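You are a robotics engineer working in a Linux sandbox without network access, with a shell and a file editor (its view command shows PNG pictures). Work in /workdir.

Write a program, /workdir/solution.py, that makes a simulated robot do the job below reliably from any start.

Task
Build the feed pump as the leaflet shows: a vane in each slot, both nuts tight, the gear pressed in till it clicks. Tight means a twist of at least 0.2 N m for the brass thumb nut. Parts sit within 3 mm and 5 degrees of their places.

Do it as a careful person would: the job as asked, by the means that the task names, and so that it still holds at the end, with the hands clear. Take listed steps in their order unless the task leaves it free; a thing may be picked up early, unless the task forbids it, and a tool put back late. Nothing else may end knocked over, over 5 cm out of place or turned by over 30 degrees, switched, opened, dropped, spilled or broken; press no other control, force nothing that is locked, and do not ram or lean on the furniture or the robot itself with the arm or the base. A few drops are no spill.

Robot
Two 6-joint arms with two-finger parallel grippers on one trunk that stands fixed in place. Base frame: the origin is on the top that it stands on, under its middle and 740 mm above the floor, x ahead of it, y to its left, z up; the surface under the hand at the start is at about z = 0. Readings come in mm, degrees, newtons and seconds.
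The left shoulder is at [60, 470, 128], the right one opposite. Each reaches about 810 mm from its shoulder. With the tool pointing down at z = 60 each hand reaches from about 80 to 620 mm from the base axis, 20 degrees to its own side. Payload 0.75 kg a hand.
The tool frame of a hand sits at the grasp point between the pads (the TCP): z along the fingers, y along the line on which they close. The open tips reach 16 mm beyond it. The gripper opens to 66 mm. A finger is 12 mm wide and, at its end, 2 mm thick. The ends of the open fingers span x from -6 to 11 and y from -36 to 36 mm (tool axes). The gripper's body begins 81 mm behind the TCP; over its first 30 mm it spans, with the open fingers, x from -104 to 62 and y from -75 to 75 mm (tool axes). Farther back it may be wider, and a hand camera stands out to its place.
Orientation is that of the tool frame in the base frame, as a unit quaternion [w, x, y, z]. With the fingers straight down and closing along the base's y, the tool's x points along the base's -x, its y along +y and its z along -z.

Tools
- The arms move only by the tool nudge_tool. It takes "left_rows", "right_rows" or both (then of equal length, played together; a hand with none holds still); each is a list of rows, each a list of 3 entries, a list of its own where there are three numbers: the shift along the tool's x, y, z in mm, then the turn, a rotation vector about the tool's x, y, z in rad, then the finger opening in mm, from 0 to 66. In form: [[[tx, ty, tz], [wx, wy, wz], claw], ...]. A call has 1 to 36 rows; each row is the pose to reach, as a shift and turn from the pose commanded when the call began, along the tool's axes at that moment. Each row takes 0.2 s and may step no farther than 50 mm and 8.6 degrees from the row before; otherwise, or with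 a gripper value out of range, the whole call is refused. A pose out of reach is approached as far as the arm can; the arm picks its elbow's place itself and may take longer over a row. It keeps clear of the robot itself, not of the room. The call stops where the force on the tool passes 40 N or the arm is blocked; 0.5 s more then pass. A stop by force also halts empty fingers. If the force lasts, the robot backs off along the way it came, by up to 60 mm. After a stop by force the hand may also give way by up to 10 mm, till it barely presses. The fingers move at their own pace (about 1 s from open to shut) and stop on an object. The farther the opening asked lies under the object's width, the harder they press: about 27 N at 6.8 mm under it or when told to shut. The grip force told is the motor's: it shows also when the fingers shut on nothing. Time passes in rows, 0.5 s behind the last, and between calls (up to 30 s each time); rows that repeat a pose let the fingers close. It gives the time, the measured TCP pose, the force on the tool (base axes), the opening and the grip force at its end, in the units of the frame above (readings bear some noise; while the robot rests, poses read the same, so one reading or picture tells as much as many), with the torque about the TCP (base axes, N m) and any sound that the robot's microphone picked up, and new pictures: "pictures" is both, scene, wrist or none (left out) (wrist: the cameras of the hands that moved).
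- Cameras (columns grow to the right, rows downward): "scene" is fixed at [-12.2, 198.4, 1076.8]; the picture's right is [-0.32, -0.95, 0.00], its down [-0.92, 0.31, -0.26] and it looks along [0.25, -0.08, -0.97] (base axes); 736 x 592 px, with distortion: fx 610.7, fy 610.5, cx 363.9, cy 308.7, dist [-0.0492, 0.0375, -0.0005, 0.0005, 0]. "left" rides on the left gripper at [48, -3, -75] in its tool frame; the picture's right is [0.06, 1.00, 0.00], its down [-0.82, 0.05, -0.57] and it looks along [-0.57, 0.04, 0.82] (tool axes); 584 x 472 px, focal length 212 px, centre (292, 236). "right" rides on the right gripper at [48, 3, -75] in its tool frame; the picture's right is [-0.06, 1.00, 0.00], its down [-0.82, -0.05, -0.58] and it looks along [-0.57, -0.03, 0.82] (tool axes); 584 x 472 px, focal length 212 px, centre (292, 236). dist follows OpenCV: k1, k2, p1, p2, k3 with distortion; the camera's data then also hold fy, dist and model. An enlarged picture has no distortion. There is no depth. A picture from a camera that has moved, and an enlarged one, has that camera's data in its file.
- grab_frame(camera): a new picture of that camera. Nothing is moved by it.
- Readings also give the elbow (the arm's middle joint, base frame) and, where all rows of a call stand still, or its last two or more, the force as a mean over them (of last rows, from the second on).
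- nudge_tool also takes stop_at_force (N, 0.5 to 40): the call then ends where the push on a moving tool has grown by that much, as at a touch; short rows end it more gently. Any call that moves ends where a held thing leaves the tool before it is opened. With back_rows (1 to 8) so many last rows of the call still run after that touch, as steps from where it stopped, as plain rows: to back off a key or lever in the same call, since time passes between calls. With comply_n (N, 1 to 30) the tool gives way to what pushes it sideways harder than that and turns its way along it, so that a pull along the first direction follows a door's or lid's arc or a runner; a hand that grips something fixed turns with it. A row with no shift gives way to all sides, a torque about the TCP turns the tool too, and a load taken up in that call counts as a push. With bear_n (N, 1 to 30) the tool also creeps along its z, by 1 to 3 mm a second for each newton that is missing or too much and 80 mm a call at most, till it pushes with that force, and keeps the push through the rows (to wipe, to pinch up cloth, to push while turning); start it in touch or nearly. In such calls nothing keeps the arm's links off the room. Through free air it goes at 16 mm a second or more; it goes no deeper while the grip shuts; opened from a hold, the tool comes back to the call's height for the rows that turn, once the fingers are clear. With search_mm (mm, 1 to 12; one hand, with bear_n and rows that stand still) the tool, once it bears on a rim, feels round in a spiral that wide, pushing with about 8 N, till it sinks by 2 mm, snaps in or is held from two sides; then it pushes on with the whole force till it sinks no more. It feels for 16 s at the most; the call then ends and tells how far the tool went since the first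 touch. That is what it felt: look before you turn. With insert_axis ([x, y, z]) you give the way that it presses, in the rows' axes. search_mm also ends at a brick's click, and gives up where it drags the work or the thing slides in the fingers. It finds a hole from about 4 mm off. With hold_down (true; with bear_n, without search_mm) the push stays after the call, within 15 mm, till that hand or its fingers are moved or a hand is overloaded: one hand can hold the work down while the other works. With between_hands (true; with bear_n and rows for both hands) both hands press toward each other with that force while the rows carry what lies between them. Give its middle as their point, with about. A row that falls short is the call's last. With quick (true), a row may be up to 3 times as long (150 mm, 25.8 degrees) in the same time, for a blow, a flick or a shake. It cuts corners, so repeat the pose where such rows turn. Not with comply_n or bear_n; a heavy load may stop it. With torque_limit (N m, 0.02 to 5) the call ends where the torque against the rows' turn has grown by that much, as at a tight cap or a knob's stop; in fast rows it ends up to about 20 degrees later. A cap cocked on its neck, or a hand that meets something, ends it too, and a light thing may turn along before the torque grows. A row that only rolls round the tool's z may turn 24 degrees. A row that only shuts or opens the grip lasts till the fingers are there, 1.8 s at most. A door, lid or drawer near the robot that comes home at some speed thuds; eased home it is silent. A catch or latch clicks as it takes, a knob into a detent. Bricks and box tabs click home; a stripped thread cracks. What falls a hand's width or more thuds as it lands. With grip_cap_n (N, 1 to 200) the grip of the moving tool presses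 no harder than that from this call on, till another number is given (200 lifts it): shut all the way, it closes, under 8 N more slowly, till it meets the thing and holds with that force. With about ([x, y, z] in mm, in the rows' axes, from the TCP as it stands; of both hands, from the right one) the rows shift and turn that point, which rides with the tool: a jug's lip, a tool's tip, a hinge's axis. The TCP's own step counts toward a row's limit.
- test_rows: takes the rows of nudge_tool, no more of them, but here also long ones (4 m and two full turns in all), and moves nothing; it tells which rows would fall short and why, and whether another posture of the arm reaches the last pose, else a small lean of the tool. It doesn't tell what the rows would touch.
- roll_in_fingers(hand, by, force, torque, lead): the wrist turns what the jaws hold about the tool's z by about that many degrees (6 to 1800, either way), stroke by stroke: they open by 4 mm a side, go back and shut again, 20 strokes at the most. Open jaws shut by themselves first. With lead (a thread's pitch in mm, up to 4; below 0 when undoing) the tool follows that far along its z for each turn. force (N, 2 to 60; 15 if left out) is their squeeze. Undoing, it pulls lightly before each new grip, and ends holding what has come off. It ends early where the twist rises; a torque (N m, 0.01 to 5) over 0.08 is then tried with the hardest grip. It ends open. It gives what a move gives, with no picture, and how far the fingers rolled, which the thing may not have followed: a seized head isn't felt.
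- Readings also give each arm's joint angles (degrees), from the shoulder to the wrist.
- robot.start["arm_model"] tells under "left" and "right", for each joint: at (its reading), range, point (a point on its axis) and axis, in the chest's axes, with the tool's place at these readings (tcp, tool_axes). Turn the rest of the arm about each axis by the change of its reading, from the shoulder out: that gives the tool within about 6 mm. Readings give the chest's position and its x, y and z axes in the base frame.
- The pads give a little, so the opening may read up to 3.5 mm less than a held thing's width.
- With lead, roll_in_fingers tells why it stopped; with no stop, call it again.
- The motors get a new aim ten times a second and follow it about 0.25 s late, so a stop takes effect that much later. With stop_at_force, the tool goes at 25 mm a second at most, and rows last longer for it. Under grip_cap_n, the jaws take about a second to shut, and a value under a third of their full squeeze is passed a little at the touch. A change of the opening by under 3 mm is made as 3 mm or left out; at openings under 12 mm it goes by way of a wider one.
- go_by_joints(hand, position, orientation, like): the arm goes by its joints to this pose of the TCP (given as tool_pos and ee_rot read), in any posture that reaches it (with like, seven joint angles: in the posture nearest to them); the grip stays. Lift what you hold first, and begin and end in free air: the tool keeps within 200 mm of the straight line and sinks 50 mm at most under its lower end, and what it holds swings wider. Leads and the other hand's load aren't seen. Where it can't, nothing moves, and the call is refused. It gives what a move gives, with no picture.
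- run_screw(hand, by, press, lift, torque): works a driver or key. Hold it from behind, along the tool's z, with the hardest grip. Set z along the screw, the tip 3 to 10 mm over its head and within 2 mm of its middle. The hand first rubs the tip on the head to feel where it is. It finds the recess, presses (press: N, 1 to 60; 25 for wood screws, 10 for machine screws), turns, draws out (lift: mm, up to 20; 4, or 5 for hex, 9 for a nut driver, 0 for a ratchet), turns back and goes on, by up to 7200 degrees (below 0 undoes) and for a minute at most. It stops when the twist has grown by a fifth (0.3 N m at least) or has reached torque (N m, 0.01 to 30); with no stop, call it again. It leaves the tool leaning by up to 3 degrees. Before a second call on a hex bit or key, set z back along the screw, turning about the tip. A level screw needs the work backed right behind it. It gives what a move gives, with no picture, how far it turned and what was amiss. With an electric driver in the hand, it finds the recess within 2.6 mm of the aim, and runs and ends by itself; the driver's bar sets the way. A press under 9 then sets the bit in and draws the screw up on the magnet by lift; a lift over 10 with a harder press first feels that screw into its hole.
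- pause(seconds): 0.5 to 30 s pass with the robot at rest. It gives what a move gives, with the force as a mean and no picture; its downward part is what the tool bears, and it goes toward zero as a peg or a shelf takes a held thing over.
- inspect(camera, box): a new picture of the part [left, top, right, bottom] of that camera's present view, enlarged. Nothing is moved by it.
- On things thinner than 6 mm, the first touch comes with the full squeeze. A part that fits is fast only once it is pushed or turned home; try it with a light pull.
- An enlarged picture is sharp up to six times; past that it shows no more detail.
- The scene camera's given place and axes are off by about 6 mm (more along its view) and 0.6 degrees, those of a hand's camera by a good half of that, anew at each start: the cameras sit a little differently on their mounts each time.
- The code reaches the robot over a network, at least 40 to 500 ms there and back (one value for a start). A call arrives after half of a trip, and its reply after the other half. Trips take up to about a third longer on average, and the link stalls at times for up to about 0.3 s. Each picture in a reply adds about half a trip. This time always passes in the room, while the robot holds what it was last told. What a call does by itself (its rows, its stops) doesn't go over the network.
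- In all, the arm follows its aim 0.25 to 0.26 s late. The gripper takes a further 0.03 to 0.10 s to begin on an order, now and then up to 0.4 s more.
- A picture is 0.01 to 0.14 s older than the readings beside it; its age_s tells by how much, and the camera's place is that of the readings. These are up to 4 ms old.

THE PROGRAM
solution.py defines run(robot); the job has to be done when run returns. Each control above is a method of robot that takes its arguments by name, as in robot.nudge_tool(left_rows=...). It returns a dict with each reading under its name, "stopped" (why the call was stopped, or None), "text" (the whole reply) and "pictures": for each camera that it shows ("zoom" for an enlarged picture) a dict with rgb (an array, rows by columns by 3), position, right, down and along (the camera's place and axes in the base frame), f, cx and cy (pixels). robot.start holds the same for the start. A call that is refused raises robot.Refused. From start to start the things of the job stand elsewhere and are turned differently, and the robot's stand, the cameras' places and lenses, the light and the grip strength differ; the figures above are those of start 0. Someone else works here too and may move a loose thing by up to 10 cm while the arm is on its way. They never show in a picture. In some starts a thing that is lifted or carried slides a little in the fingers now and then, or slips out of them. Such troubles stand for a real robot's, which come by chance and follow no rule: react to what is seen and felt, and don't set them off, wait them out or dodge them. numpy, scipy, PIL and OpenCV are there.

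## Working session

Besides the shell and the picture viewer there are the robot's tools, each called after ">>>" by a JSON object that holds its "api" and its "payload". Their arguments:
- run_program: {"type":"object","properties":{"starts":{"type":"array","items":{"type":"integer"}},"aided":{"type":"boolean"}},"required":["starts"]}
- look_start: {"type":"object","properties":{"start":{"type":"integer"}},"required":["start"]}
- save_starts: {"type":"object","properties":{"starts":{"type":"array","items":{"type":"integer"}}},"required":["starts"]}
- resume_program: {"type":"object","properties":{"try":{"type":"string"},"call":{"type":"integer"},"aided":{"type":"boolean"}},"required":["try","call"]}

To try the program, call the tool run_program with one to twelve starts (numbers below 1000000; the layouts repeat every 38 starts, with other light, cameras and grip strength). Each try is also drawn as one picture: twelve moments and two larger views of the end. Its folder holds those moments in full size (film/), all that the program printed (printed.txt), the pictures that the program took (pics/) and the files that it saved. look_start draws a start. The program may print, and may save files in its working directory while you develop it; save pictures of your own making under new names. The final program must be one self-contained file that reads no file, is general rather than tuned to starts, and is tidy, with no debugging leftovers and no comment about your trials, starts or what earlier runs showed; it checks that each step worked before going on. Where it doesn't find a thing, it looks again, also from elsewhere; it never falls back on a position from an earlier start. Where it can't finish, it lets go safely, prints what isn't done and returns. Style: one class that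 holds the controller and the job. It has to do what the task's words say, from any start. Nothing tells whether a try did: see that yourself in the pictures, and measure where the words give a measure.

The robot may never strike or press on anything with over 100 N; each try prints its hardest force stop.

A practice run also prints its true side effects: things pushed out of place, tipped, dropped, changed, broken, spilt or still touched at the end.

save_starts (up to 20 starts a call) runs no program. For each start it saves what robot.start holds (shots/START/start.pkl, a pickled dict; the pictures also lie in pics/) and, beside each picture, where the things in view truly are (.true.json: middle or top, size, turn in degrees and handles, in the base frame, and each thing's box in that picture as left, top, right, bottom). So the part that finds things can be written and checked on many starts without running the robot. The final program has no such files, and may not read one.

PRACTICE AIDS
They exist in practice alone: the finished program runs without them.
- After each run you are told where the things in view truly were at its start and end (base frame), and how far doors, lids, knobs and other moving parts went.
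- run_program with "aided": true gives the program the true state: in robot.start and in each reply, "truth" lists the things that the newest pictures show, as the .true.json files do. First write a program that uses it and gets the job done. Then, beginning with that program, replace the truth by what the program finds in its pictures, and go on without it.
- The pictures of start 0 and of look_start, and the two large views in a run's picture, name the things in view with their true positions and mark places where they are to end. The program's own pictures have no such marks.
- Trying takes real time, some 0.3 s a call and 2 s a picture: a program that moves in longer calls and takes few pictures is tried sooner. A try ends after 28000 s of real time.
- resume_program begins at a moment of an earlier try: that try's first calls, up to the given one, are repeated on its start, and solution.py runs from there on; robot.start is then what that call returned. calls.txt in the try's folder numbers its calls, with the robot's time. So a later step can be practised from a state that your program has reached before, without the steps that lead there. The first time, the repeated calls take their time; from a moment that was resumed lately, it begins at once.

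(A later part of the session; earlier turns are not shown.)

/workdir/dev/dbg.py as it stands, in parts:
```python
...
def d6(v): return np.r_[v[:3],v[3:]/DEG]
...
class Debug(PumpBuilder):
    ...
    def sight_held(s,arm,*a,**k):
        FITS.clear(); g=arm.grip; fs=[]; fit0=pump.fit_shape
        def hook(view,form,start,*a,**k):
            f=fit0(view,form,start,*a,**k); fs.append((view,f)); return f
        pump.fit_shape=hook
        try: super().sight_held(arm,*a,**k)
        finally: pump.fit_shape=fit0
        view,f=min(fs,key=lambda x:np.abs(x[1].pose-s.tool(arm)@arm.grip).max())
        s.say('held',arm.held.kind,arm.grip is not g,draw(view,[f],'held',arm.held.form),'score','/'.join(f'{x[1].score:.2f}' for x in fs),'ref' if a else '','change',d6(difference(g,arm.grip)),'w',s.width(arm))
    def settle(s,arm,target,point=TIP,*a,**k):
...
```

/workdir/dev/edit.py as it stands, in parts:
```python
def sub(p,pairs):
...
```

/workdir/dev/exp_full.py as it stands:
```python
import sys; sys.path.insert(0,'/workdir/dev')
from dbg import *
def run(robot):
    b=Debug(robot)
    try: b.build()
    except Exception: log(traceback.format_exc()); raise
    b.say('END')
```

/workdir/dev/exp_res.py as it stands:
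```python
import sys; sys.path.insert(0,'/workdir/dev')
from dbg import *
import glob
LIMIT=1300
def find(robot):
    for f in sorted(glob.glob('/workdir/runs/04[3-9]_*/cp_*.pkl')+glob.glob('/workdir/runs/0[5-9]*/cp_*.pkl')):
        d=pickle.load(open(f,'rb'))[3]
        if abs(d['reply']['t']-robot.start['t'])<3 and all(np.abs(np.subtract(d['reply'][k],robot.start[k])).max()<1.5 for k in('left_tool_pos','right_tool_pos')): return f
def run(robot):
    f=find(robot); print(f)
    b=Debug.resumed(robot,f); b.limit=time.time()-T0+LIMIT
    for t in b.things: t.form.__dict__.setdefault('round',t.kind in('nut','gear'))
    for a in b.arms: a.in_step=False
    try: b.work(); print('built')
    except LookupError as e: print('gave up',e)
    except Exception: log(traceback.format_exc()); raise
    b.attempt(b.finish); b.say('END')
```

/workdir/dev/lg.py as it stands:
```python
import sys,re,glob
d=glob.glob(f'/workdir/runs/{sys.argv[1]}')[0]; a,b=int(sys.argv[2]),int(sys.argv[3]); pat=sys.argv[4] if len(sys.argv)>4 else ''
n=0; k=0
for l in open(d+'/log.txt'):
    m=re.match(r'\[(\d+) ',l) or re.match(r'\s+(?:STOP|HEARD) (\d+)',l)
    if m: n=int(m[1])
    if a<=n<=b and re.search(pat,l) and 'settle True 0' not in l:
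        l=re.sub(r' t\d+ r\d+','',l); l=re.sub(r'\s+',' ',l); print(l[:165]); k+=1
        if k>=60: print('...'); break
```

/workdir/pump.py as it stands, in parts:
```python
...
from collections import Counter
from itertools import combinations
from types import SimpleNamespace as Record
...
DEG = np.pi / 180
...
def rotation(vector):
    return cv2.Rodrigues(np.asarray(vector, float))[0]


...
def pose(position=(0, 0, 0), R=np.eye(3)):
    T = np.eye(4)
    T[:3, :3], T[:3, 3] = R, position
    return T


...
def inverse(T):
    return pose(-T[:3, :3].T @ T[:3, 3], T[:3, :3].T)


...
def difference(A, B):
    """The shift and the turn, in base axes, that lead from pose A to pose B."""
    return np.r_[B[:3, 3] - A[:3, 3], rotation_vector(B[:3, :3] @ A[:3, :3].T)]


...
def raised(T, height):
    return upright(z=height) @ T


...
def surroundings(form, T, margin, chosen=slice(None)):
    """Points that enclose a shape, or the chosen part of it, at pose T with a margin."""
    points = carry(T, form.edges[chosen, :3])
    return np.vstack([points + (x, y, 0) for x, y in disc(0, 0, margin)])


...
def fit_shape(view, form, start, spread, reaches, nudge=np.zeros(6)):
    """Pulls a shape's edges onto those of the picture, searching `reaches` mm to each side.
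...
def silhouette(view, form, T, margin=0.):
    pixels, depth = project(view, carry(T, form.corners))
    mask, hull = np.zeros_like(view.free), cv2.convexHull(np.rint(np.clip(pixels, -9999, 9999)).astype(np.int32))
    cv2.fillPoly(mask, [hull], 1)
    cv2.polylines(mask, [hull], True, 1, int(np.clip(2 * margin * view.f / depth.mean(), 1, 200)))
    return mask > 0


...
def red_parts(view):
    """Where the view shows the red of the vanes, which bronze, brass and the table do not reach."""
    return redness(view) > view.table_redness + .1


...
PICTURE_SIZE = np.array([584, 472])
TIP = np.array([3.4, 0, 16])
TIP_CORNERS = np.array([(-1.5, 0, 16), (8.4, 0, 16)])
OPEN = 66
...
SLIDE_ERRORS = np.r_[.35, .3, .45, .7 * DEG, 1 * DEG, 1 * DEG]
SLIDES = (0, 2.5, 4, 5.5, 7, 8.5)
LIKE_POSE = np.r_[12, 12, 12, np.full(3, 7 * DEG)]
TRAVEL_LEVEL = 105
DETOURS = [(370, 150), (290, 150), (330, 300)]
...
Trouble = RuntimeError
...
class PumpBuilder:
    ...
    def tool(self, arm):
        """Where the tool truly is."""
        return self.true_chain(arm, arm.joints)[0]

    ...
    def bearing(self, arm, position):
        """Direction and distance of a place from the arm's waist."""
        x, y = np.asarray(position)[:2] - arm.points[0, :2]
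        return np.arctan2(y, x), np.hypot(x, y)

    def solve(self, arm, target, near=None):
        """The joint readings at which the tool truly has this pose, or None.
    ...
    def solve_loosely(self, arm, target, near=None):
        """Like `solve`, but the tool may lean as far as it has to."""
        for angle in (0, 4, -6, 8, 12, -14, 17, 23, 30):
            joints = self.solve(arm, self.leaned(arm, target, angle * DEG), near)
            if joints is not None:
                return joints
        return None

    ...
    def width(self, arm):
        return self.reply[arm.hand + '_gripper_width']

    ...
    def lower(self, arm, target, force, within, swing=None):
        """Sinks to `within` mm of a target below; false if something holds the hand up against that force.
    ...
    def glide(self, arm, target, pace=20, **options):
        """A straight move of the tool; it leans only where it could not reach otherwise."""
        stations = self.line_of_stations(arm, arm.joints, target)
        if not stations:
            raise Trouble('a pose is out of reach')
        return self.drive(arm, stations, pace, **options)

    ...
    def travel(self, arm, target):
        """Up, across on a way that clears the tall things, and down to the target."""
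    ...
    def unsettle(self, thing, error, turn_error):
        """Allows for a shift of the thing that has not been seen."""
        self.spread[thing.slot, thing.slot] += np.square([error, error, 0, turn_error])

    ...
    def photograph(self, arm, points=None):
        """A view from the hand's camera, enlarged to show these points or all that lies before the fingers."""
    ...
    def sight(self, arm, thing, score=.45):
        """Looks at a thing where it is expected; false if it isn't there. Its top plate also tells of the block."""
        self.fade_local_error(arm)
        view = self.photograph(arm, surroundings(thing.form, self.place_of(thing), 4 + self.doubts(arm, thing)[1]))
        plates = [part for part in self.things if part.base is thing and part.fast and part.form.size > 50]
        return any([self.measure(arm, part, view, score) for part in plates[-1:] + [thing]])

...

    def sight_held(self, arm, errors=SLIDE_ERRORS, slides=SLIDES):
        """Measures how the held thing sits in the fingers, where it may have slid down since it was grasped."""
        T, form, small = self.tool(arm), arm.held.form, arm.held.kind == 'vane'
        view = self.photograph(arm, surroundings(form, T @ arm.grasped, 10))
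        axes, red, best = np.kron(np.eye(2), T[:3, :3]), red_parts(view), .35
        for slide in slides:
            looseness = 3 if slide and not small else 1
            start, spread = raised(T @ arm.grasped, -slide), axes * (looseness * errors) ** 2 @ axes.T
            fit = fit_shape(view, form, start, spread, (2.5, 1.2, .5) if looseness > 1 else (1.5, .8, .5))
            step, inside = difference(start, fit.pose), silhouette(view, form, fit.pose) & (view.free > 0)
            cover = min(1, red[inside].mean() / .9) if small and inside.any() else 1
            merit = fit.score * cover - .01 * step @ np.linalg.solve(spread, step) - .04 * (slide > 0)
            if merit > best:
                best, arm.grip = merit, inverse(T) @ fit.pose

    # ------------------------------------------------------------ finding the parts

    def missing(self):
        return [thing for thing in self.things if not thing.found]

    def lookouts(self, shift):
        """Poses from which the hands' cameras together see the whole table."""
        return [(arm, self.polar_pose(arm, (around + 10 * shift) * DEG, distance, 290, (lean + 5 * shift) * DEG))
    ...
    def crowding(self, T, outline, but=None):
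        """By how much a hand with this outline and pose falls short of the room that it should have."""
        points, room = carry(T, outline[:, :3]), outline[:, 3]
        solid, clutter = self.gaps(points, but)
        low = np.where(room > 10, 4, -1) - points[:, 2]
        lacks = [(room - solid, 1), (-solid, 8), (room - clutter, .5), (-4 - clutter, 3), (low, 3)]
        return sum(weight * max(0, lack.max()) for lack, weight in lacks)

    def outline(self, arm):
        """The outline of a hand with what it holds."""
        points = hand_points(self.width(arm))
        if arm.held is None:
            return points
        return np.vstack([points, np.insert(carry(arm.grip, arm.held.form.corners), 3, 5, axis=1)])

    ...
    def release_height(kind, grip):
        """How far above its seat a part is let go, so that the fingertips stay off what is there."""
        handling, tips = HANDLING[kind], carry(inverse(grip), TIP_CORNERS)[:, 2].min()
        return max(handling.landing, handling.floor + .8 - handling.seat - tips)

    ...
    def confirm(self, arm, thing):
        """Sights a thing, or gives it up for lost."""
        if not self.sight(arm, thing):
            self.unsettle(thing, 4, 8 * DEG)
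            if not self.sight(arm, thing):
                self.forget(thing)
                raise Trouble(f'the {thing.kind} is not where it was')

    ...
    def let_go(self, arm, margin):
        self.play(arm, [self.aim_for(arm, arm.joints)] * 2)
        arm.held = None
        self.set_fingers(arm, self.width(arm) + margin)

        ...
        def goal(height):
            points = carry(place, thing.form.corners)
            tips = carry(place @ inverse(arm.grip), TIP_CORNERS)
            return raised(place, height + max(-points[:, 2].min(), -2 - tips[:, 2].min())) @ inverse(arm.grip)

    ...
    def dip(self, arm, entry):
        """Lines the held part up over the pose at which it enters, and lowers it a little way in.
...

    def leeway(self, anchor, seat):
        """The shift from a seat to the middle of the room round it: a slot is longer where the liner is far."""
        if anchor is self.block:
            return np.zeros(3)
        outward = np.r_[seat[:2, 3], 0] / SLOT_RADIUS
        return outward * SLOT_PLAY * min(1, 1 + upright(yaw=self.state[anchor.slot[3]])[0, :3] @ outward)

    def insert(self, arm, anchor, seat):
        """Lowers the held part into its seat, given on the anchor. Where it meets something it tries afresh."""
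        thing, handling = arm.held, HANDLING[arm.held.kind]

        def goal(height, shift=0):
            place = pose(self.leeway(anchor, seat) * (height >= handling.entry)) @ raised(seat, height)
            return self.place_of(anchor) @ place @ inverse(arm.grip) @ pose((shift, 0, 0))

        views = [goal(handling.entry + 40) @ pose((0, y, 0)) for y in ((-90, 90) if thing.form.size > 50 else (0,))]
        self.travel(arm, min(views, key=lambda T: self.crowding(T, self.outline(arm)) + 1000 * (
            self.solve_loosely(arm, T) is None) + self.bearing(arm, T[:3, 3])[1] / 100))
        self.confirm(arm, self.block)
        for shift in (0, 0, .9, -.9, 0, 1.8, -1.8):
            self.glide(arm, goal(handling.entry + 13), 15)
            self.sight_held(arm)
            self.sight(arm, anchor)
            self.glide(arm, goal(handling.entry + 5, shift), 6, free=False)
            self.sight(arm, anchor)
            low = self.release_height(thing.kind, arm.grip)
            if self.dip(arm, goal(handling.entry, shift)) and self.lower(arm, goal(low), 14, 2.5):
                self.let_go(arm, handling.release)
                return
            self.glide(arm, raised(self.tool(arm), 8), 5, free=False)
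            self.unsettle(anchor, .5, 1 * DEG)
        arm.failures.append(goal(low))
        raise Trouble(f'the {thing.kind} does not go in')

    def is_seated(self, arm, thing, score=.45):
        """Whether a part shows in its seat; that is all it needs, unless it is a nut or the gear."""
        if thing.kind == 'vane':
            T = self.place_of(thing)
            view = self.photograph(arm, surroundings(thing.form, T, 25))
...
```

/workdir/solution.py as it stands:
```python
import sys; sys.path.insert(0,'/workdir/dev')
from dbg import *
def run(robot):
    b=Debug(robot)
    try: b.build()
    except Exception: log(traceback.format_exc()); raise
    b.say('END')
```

View /tmp/m.png

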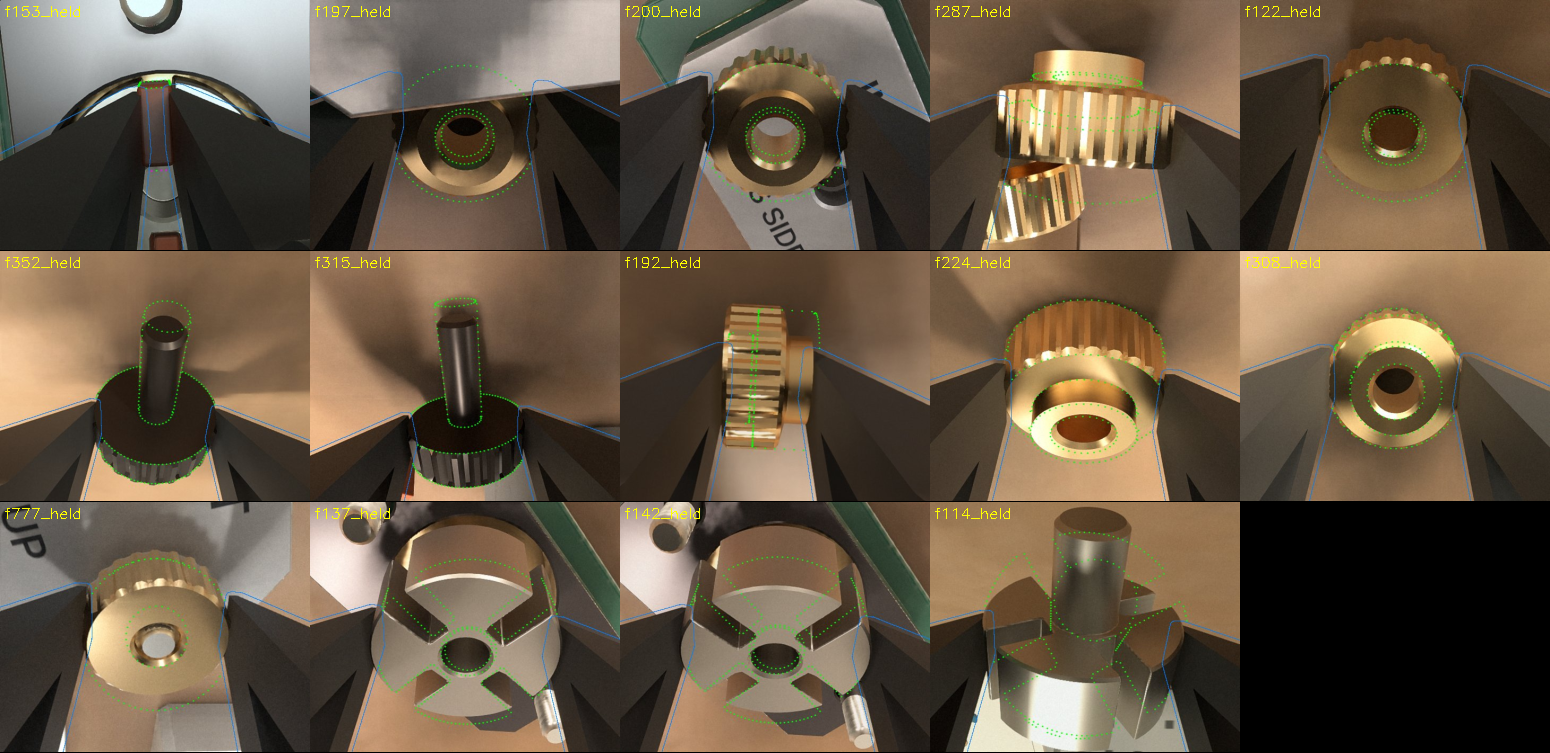

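```bash
cd /workdir && python - <<'E'
import re,glob,collections,numpy as np
S=collections.defaultdict(list)
for f in glob.glob('runs/05[34]*/log.txt')+glob.glob('runs/04[2378]*/log.txt'):
    calls=collections.defaultdict(list)
    for l in open(f):
        m=re.match(r'\[(\d+) .*sight [lr] (\w+)\S* True #\d+ score (\S+) seen (\S+)',l)
        if m and float(m[4])>.25: calls[m[1]].append((float(m[3]),m[2]))
    for c in calls.values():
        k='block' if any(x[1]=='block' for x in c) else c[0][1]
        S[k].append(max(c)[0])
for k,v in S.items(): print(k,len(v),np.percentile(v,[0,1,5,25,50]).round(2),'<.55:',np.mean(np.array(v)<.55).round(3))
E
grep -E "TROUBLE|PLAN rotor|held rotor|STOP" runs/054_start241/log.txt | cut -c1-175 | head -24
```

```text
cover 359 [0.56 0.62 0.66 0.73 0.75] <.55: 0.0
plate 355 [0.55 0.57 0.61 0.69 0.73] <.55: 0.0
liner 314 [0.47 0.57 0.6  0.65 0.69] <.55: 0.006
block 2287 [0.5  0.58 0.63 0.69 0.74] <.55: 0.003
rotor 876 [0.48 0.54 0.6  0.72 0.77] <.55: 0.017
vane 456 [0.45 0.51 0.77 0.82 0.85] <.55: 0.02
nut 984 [0.45 0.46 0.65 0.74 0.79] <.55: 0.025
gear 409 [0.45 0.48 0.52 0.68 0.74] <.55: 0.081
[147 t259 r193] PLAN rotor right cost 5.0 pick 0.8 lean -10 open 57 from [ 197. -274.   -0.] ('spot', array([126.,  28.,   0.]), np.float64(1.0)) 1.2s
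[159 t285 r205] held rotor True #88 score 0.79 ref change [ 0.22 -0.01 -0.01  0.13 -0.01 -0.24] w 41.2
   STOP 161 nudge_tool stopped in row 8 (right hand): the held thing left the tool; the commanded pose is now the measured one
[161 t290 r208] TROUBLE RuntimeError('the rotor slipped out')
[166 t297 r230] PLAN rotor~2 left cost 36.4 pick 4.3 lean 46 open 58 from [ 220. -134.   39.] ('spot', array([323., 398.,  21.]), np.float64(-0.0)) 15.4s
[183 t342 r248] held rotor True #93 score 0.69 ref change [ 0.15 -0.11 -0.7  -0.49 -0.95 -0.39] w 41.5
   STOP 184 nudge_tool stopped in row 6 (left hand): the held thing left the tool; the commanded pose is now the measured one
[184 t345 r249] TROUBLE RuntimeError('the rotor slipped out')
[194 t363 r277] PLAN rotor~2 left cost 36.3 pick 4.2 lean 46 open 58 from [ 240. -141.   39.] ('spot', array([323., 398.,  21.]), np.float64(-0.0)) 13.2s
[208 t408 r294] held rotor True #100 score 0.63 ref change [ 0.37 -0.07 -0.69 -0.36 -0.78 -0.46] w 41.5
[211 t417 r300] held rotor True #101 score 0.61/0.57/0.57/0.55/0.45/0.45  change [-0.12  0.02  0.12 -0.13  0.17 -0.23] w 41.5
[223 t438 r315] PLAN rotor~1 left cost 9.7 pick 5.0 lean 46 open 58 from [323. 396.  21.] ('spot', array([282., 352.,   0.]), np.float64(1.0)) 2.3s
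[235 t463 r326] held rotor True #106 score 0.68 ref change [-0.67  0.16  0.19 -0.14 -0.94 -0.29] w 41.5
   STOP 237 nudge_tool stopped in row 17 (left hand): the held thing left the tool; the commanded pose is now the measured one
[237 t470 r330] TROUBLE RuntimeError('the rotor slipped out')
[245 t482 r342] PLAN rotor~2 left cost 35.7 pick 3.2 lean -38 open 58 from [175. 423.  39.] ('spot', array([301., 326.,  21.]), np.float64(0.0)) 3.1s
[262 t515 r356] held rotor True #113 score 0.73 ref change [ 0.16  0.19 -0.75  0.16 -0.27  0.3 ] w 41.5
[265 t524 r361] held rotor False #114 score 0.18/0.18/0.19/0.22/0.16/0.18  change [0. 0. 0. 0. 0. 0.] w 41.5
[282 t552 r379] PLAN rotor~0 left cost 5.6 pick 3.4 lean -41 open 58 from [312. 320.   6.] ('spot', array([282., 352.,   0.]), np.float64(1.0)) 1.6s
[294 t574 r389] held rotor True #119 score 0.59 ref change [ 0.74  0.11  0.66 -0.17  0.98  0.09] w 41.5
[297 t582 r394] held rotor True #120 score 0.69/0.59/0.59/0.29/0.15/0.14  change [-0.02  0.05  0.07 -0.07  0.    0.04] w 41.5
[312 t607 r408] PLAN rotor left cost 0.9 pick 0.0 lean 0 open 57 from [283. 351.  -0.] direct 0.1s
[323 t626 r417] held rotor True #125 score 0.78 ref change [-0.18 -0.12 -0.01  0.21  0.24 -0.29] w 41.2
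[328 t636 r423] held rotor True #128 score 0.78/0.78/0.78/0.78/0.78/0.19  change [-0.04 -0.04  0.06  0.03 -0.1   0.29] w 41.2
```

```bash
cd /workdir && python - <<'E'
import sys; sys.path.insert(0,'dev')
from edit import sub
sub('src/a_geometry.py',[("from itertools import combinations","from itertools import combinations, product")])
sub('src/c_arm.py',[
("SLIDES = (0, 2.5, 4, 5.5, 7, 8.5)\n","SLIDES = (0, 2.5, 4, 5.5, 7, 8.5)\nPITCHES = np.r_[-42:0:6, 6:43:6] * DEG\n"),
(("    def sight_held(self, arm",None),'''    def sight_held(self, arm, errors=SLIDE_ERRORS, slides=SLIDES):
        """Measures how the held thing sits in the fingers, where it may slide down or pitch; false if it can't."""
        T, form, small = self.tool(arm), arm.held.form, arm.held.kind == 'vane'
        view = self.photograph(arm, surroundings(form, T @ arm.grasped, 10))
        axes, red = np.kron(np.eye(2), T[:3, :3]), red_parts(view)

        def guess(pitch, slide):
            pitched = pose(PADS, rotation((0, pitch, 0))) @ pose(-PADS) @ arm.grasped
            looseness = 3 if (slide or pitch) and not small else 1
            start, spread = raised(T @ pitched, -slide), axes * (looseness * errors) ** 2 @ axes.T
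            fit = fit_shape(view, form, start, spread, (2.5, 1.2, .5) if looseness > 1 else (1.5, .8, .5))
            step, inside = difference(start, fit.pose), silhouette(view, form, fit.pose) & (view.free > 0)
            cover = min(1, red[inside].mean() / .9) if small and inside.any() else 1
            return fit.score * cover - .01 * step @ np.linalg.solve(spread, step) - .04 * (slide > 0), fit.pose

        for pitches, needed in (([0], .35), (PITCHES, .48)):
            merit, seen = max((guess(*shift) for shift in product(pitches, slides)), key=lambda option: option[0])
            if merit > needed:
                arm.grip = inverse(T) @ seen
                return True
        return False
'''),
("TIP = np.array([3.4, 0, 16])\n","TIP, PADS = np.array([(3.4, 0, 16), (3, 0, 12)])\n"),
])
sub('src/f_job.py',[
("""        if not self.sight(arm, thing):
            self.unsettle(thing, 4, 8 * DEG)
""","""        if not self.sight(arm, thing, .55):
            self.unsettle(thing, 4, 8 * DEG)
"""),
("""    def leeway(self, anchor, seat):""",'''    def check_grip(self, arm):
        """Measures the grip again. A part that has swung round in it is better set down and taken afresh."""
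        seen = self.sight_held(arm)
        swung = (inverse(arm.grasped) @ arm.grip)[2, 2] < np.cos(10 * DEG)
        if (swung or not seen) and arm.held.moves < 5:
            raise Trouble(f'the {arm.held.kind} has shifted in the fingers')

    def leeway(self, anchor, seat):'''),
(("        views = [goal(handling.entry + 40)","        arm.failures.append(goal(low))"),"""        for shift in (0, 0, .9, -.9, 0, 1.8, -1.8):
            views = [goal(handling.entry + 40) @ pose((0, y, 0)) for y in ((-90, 90) if thing.form.size > 50 else [0])]
            self.travel(arm, min(views, key=lambda T: self.crowding(T, self.outline(arm)) + 1000 * (
                self.solve_loosely(arm, T) is None) + self.bearing(arm, T[:3, 3])[1] / 100))
            self.confirm(arm, self.block)
            self.check_grip(arm)
            self.glide(arm, goal(handling.entry + 13), 15)
            self.check_grip(arm)
            self.sight(arm, anchor)
            self.glide(arm, goal(handling.entry + 5, shift), 6, free=False)
            self.sight(arm, anchor)
            low = self.release_height(thing.kind, arm.grip)
            if self.dip(arm, goal(handling.entry, shift)) and self.lower(arm, goal(low), 14, 2.5):
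                self.let_go(arm, handling.release)
                return
            self.glide(arm, raised(self.tool(arm), 8), 5, free=False)
            for pushed in (anchor, self.block):
                self.unsettle(pushed, .5, 1 * DEG)
"""),
])
sub('dev/dbg.py',[("        try: super().sight_held(arm,*a,**k)\n","        try: ok=super().sight_held(arm,*a,**k)\n"),
("'/'.join(f'{x[1].score:.2f}' for x in fs),'ref' if a else '','change',d6(difference(g,arm.grip)),'w',s.width(arm))","'/'.join(f'{x[1].score:.2f}' for x in fs[:6]),f'PITCH {f.score:.2f}' if len(fs)>6 else '','ref' if a else '','change',d6(difference(g,arm.grip)),'w',s.width(arm)); return ok")])
E
bash dev/build.sh; python dev/names.py pump dbg | grep -v -E "top|unused local"; awk 'length>120' pump.py; sed -n '/def insert/,/def is_seated/p' src/f_job.py | tail -9; grep CHECKPOINT runs/054_start231/log.txt | sed -n '10,16p' | xargs; cp dev/exp_res.py solution.py; sed -i 's/^LIMIT=.*/LIMIT=350/' solution.py
```

```text
                self.let_go(arm, handling.release)
                return
            self.glide(arm, raised(self.tool(arm), 8), 5, free=False)
            for pushed in (anchor, self.block):
                self.unsettle(pushed, .5, 1 * DEG)
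        arm.failures.append(goal(low))
        raise Trouble(f'the {thing.kind} does not go in')

    def is_seated(self, arm, thing, score=.45):
[328 t568 r399] CHECKPOINT 10 [432 t727 r573] CHECKPOINT 11 [540 t897 r728] CHECKPOINT 12 [591 t985 r791] CHECKPOINT 13 [620 t1033 r826] CHECKPOINT 14 [686 t1186 r1062] CHECKPOINT 15 [723 t1262 r1110] CHECKPOINT 16
```

>>> {"api": "resume_program", "payload": {"try": "054_start231", "call": 328}}

```text
start 231: the program ran to its end; ended at 899 s after 161 calls; force stops 0; side effects: none; picture: runs/055_start231/film.png
truly, at the start (base frame, mm): feed pump block middle [250.0, 150.0, 41.0], turned -90.0 degrees; bronze wear plate middle [290.0, 357.0, 15.0], turned -81.0 degrees; pump liner middle [356.0, 125.0, 10.0], turned 28.0 degrees; pump rotor middle [164.0, 111.0, 20.0], turned -139.0 degrees; pump vane middle [137.0, 49.0, 10.0], turned 5.0 degrees; pump vane middle [110.0, 22.0, 10.0], turned 79.0 degrees; pump vane middle [347.0, 306.0, 10.0], turned 31.0 degrees; pump vane middle [102.0, -124.0, 10.0], turned 134.0 degrees; pump cover middle [163.0, 351.0, 5.0], turned 118.0 degrees; brass thumb nut middle [165.0, 240.0, 8.0], turned -41.0 degrees; brass thumb nut middle [417.0, -98.0, 8.0], turned 34.0 degrees; drive gear middle [70.0, 86.0, 21.0], turned 17.0 degrees; leaflet middle [519.0, -650.0, 133.0], turned -90.0 degrees; scrap tray middle [225.0, -465.0, 13.0], turned -90.0 degrees; sooty nozzle middle [225.0, -650.0, 121.0], turned -90.0 degrees; plate rest middle [290.0, 357.0, 6.0], turned -81.0 degrees
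truly, at the end (base frame, mm): feed pump block middle [250.0, 150.0, 41.0], turned -90.0 degrees; bronze wear plate middle [250.0, 150.0, 35.0], turned -90.0 degrees; pump liner middle [250.0, 150.0, 47.0], turned -90.0 degrees; pump rotor middle [250.0, 153.0, 37.0], turned -91.0 degrees; pump vane middle [250.0, 138.0, 47.0], turned -91.0 degrees; pump cover middle [250.0, 150.0, 62.0], turned -90.0 degrees; brass thumb nut middle [250.0, 187.0, 74.0], turned -58.0 degrees; brass thumb nut middle [417.0, -98.0, 8.0], turned 34.0 degrees; drive gear middle [70.0, 86.0, 21.0], turned 17.0 degrees; sooty nozzle middle [225.0, -650.0, 121.0], turned -90.0 degrees; scrap tray middle [225.0, -465.0, 13.0], turned -90.0 degrees; leaflet middle [519.0, -650.0, 133.0], turned -90.0 degrees; plate rest middle [290.0, 357.0, 6.0], turned -82.0 degrees
/workdir/runs/054_start231/cp_10.pkl
Setback: the cover has shifted in the fingers
gave up the practice time is over
```

```bash
cd /workdir && python dev/lg.py 055_start231 328 420 "held|TROUBLE|PLAN|DIP|lower|seated" | cut -c1-175 | head -24
```

```text
[328] PLAN cover left cost 1.4 pick 0.0 lean 0 open 66 from [166. 350. -0.] direct 0.2s 
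[340] lower True 5 16.8 -> [-0.3 0.6 -0.9] [0.2, -0.4, -0.7] 
[342] held cover True #147 score 0.76 ref change [-0.39 -0.01 0. 0.37 0.03 0.03] w 55.7 
[346] held cover True #150 score 0.16/0.17/0.16/0.18/0.18/0.13 PITCH 0.69 change [ -4.51 0.1 2.11 -0.37 -32.96 -0.2 ] w 55.7 
[346] TROUBLE RuntimeError('the cover has shifted in the fingers') 
[350] held cover True #151 score 0.14/0.19/0.18/0.14/0.16/0.16 PITCH 0.67 change [ 0.06 -0.02 -0.18 0.07 -0.27 0.11] w 55.7 
[353] lower True 3 26.0 -> [-0.4 0.2 0.2] [0.8, -1.1, -2.5] 
[357] lower False 4 17.8 -> [-1.1 0.8 -7.2] [1.8, 2.1, 12.3] 
[363] PLAN cover left cost 0.8 pick 0.8 lean 0 open 66 from [ 54. 207. -0.] direct 0.2s 
[372] lower True 4 16.3 -> [-0.2 1.2 -0. ] [0.7, -0.6, -0.3] 
[375] held cover True #156 score 0.75 ref change [-0.1 0.06 0.23 0.01 -0.26 -0.12] w 55.7 
[379] held cover True #159 score 0.71/0.71/0.71/0.71/0.30/0.29 change [ 0.15 -0.12 -0.2 0.24 0.28 -0.02] w 55.7 
[381] held cover True #160 score 0.66/0.66/0.66/0.66/0.21/0.22 change [ 0.01 0.09 0.04 -0.05 -0.08 -0.06] w 55.7 
[386] lower True 2 11.9 -> [-0. -0.5 0.3] [0.0, 0.3, -1.6] swing 
[386] DIP cover True [ 0.55 -0.01 -6.25] r 381 l out -0.86 
[388] lower True 2 18.7 -> [-0.3 0.3 -0.4] [0.4, -1.6, -0.3] 
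[394] seated cover True 
[394] PLAN nut left cost 0.0 pick 0.0 lean 0 open 42 from [168. 238. 0.] direct 3.3s 
[403] lower True 4 18.9 -> [-0.4 0.4 -0.5] [-0.1, -0.3, -1.4] 
[405] held nut True #170 score 0.79 ref change [ 0.09 0.01 -0.08 -0.19 0.06 0. ] w 24.6 
[409] held nut True #173 score 0.75/0.77/0.76/0.74/0.20/0.18 change [ 0.01 -0.02 -0.05 -0.07 0.03 0. ] w 24.6 
[411] held nut True #174 score 0.78/0.78/0.76/0.74/0.17/0.17 change [-0.02 -0.01 0.05 0.07 -0.03 -0. ] w 24.6 
[418] lower True 2 11.2 -> [ 0.4 -0.6 -1.2] [0.6, -1.4, -2.4] swing 
[418] DIP nut True [ 0.77 -0.03 -4.86] r 346 l out -1.0 
```

```bash
cd /workdir && cp dev/exp_full.py solution.py && mkdir -p src_056 && cp src/*.py src_056/
```

```text
(no output)
```

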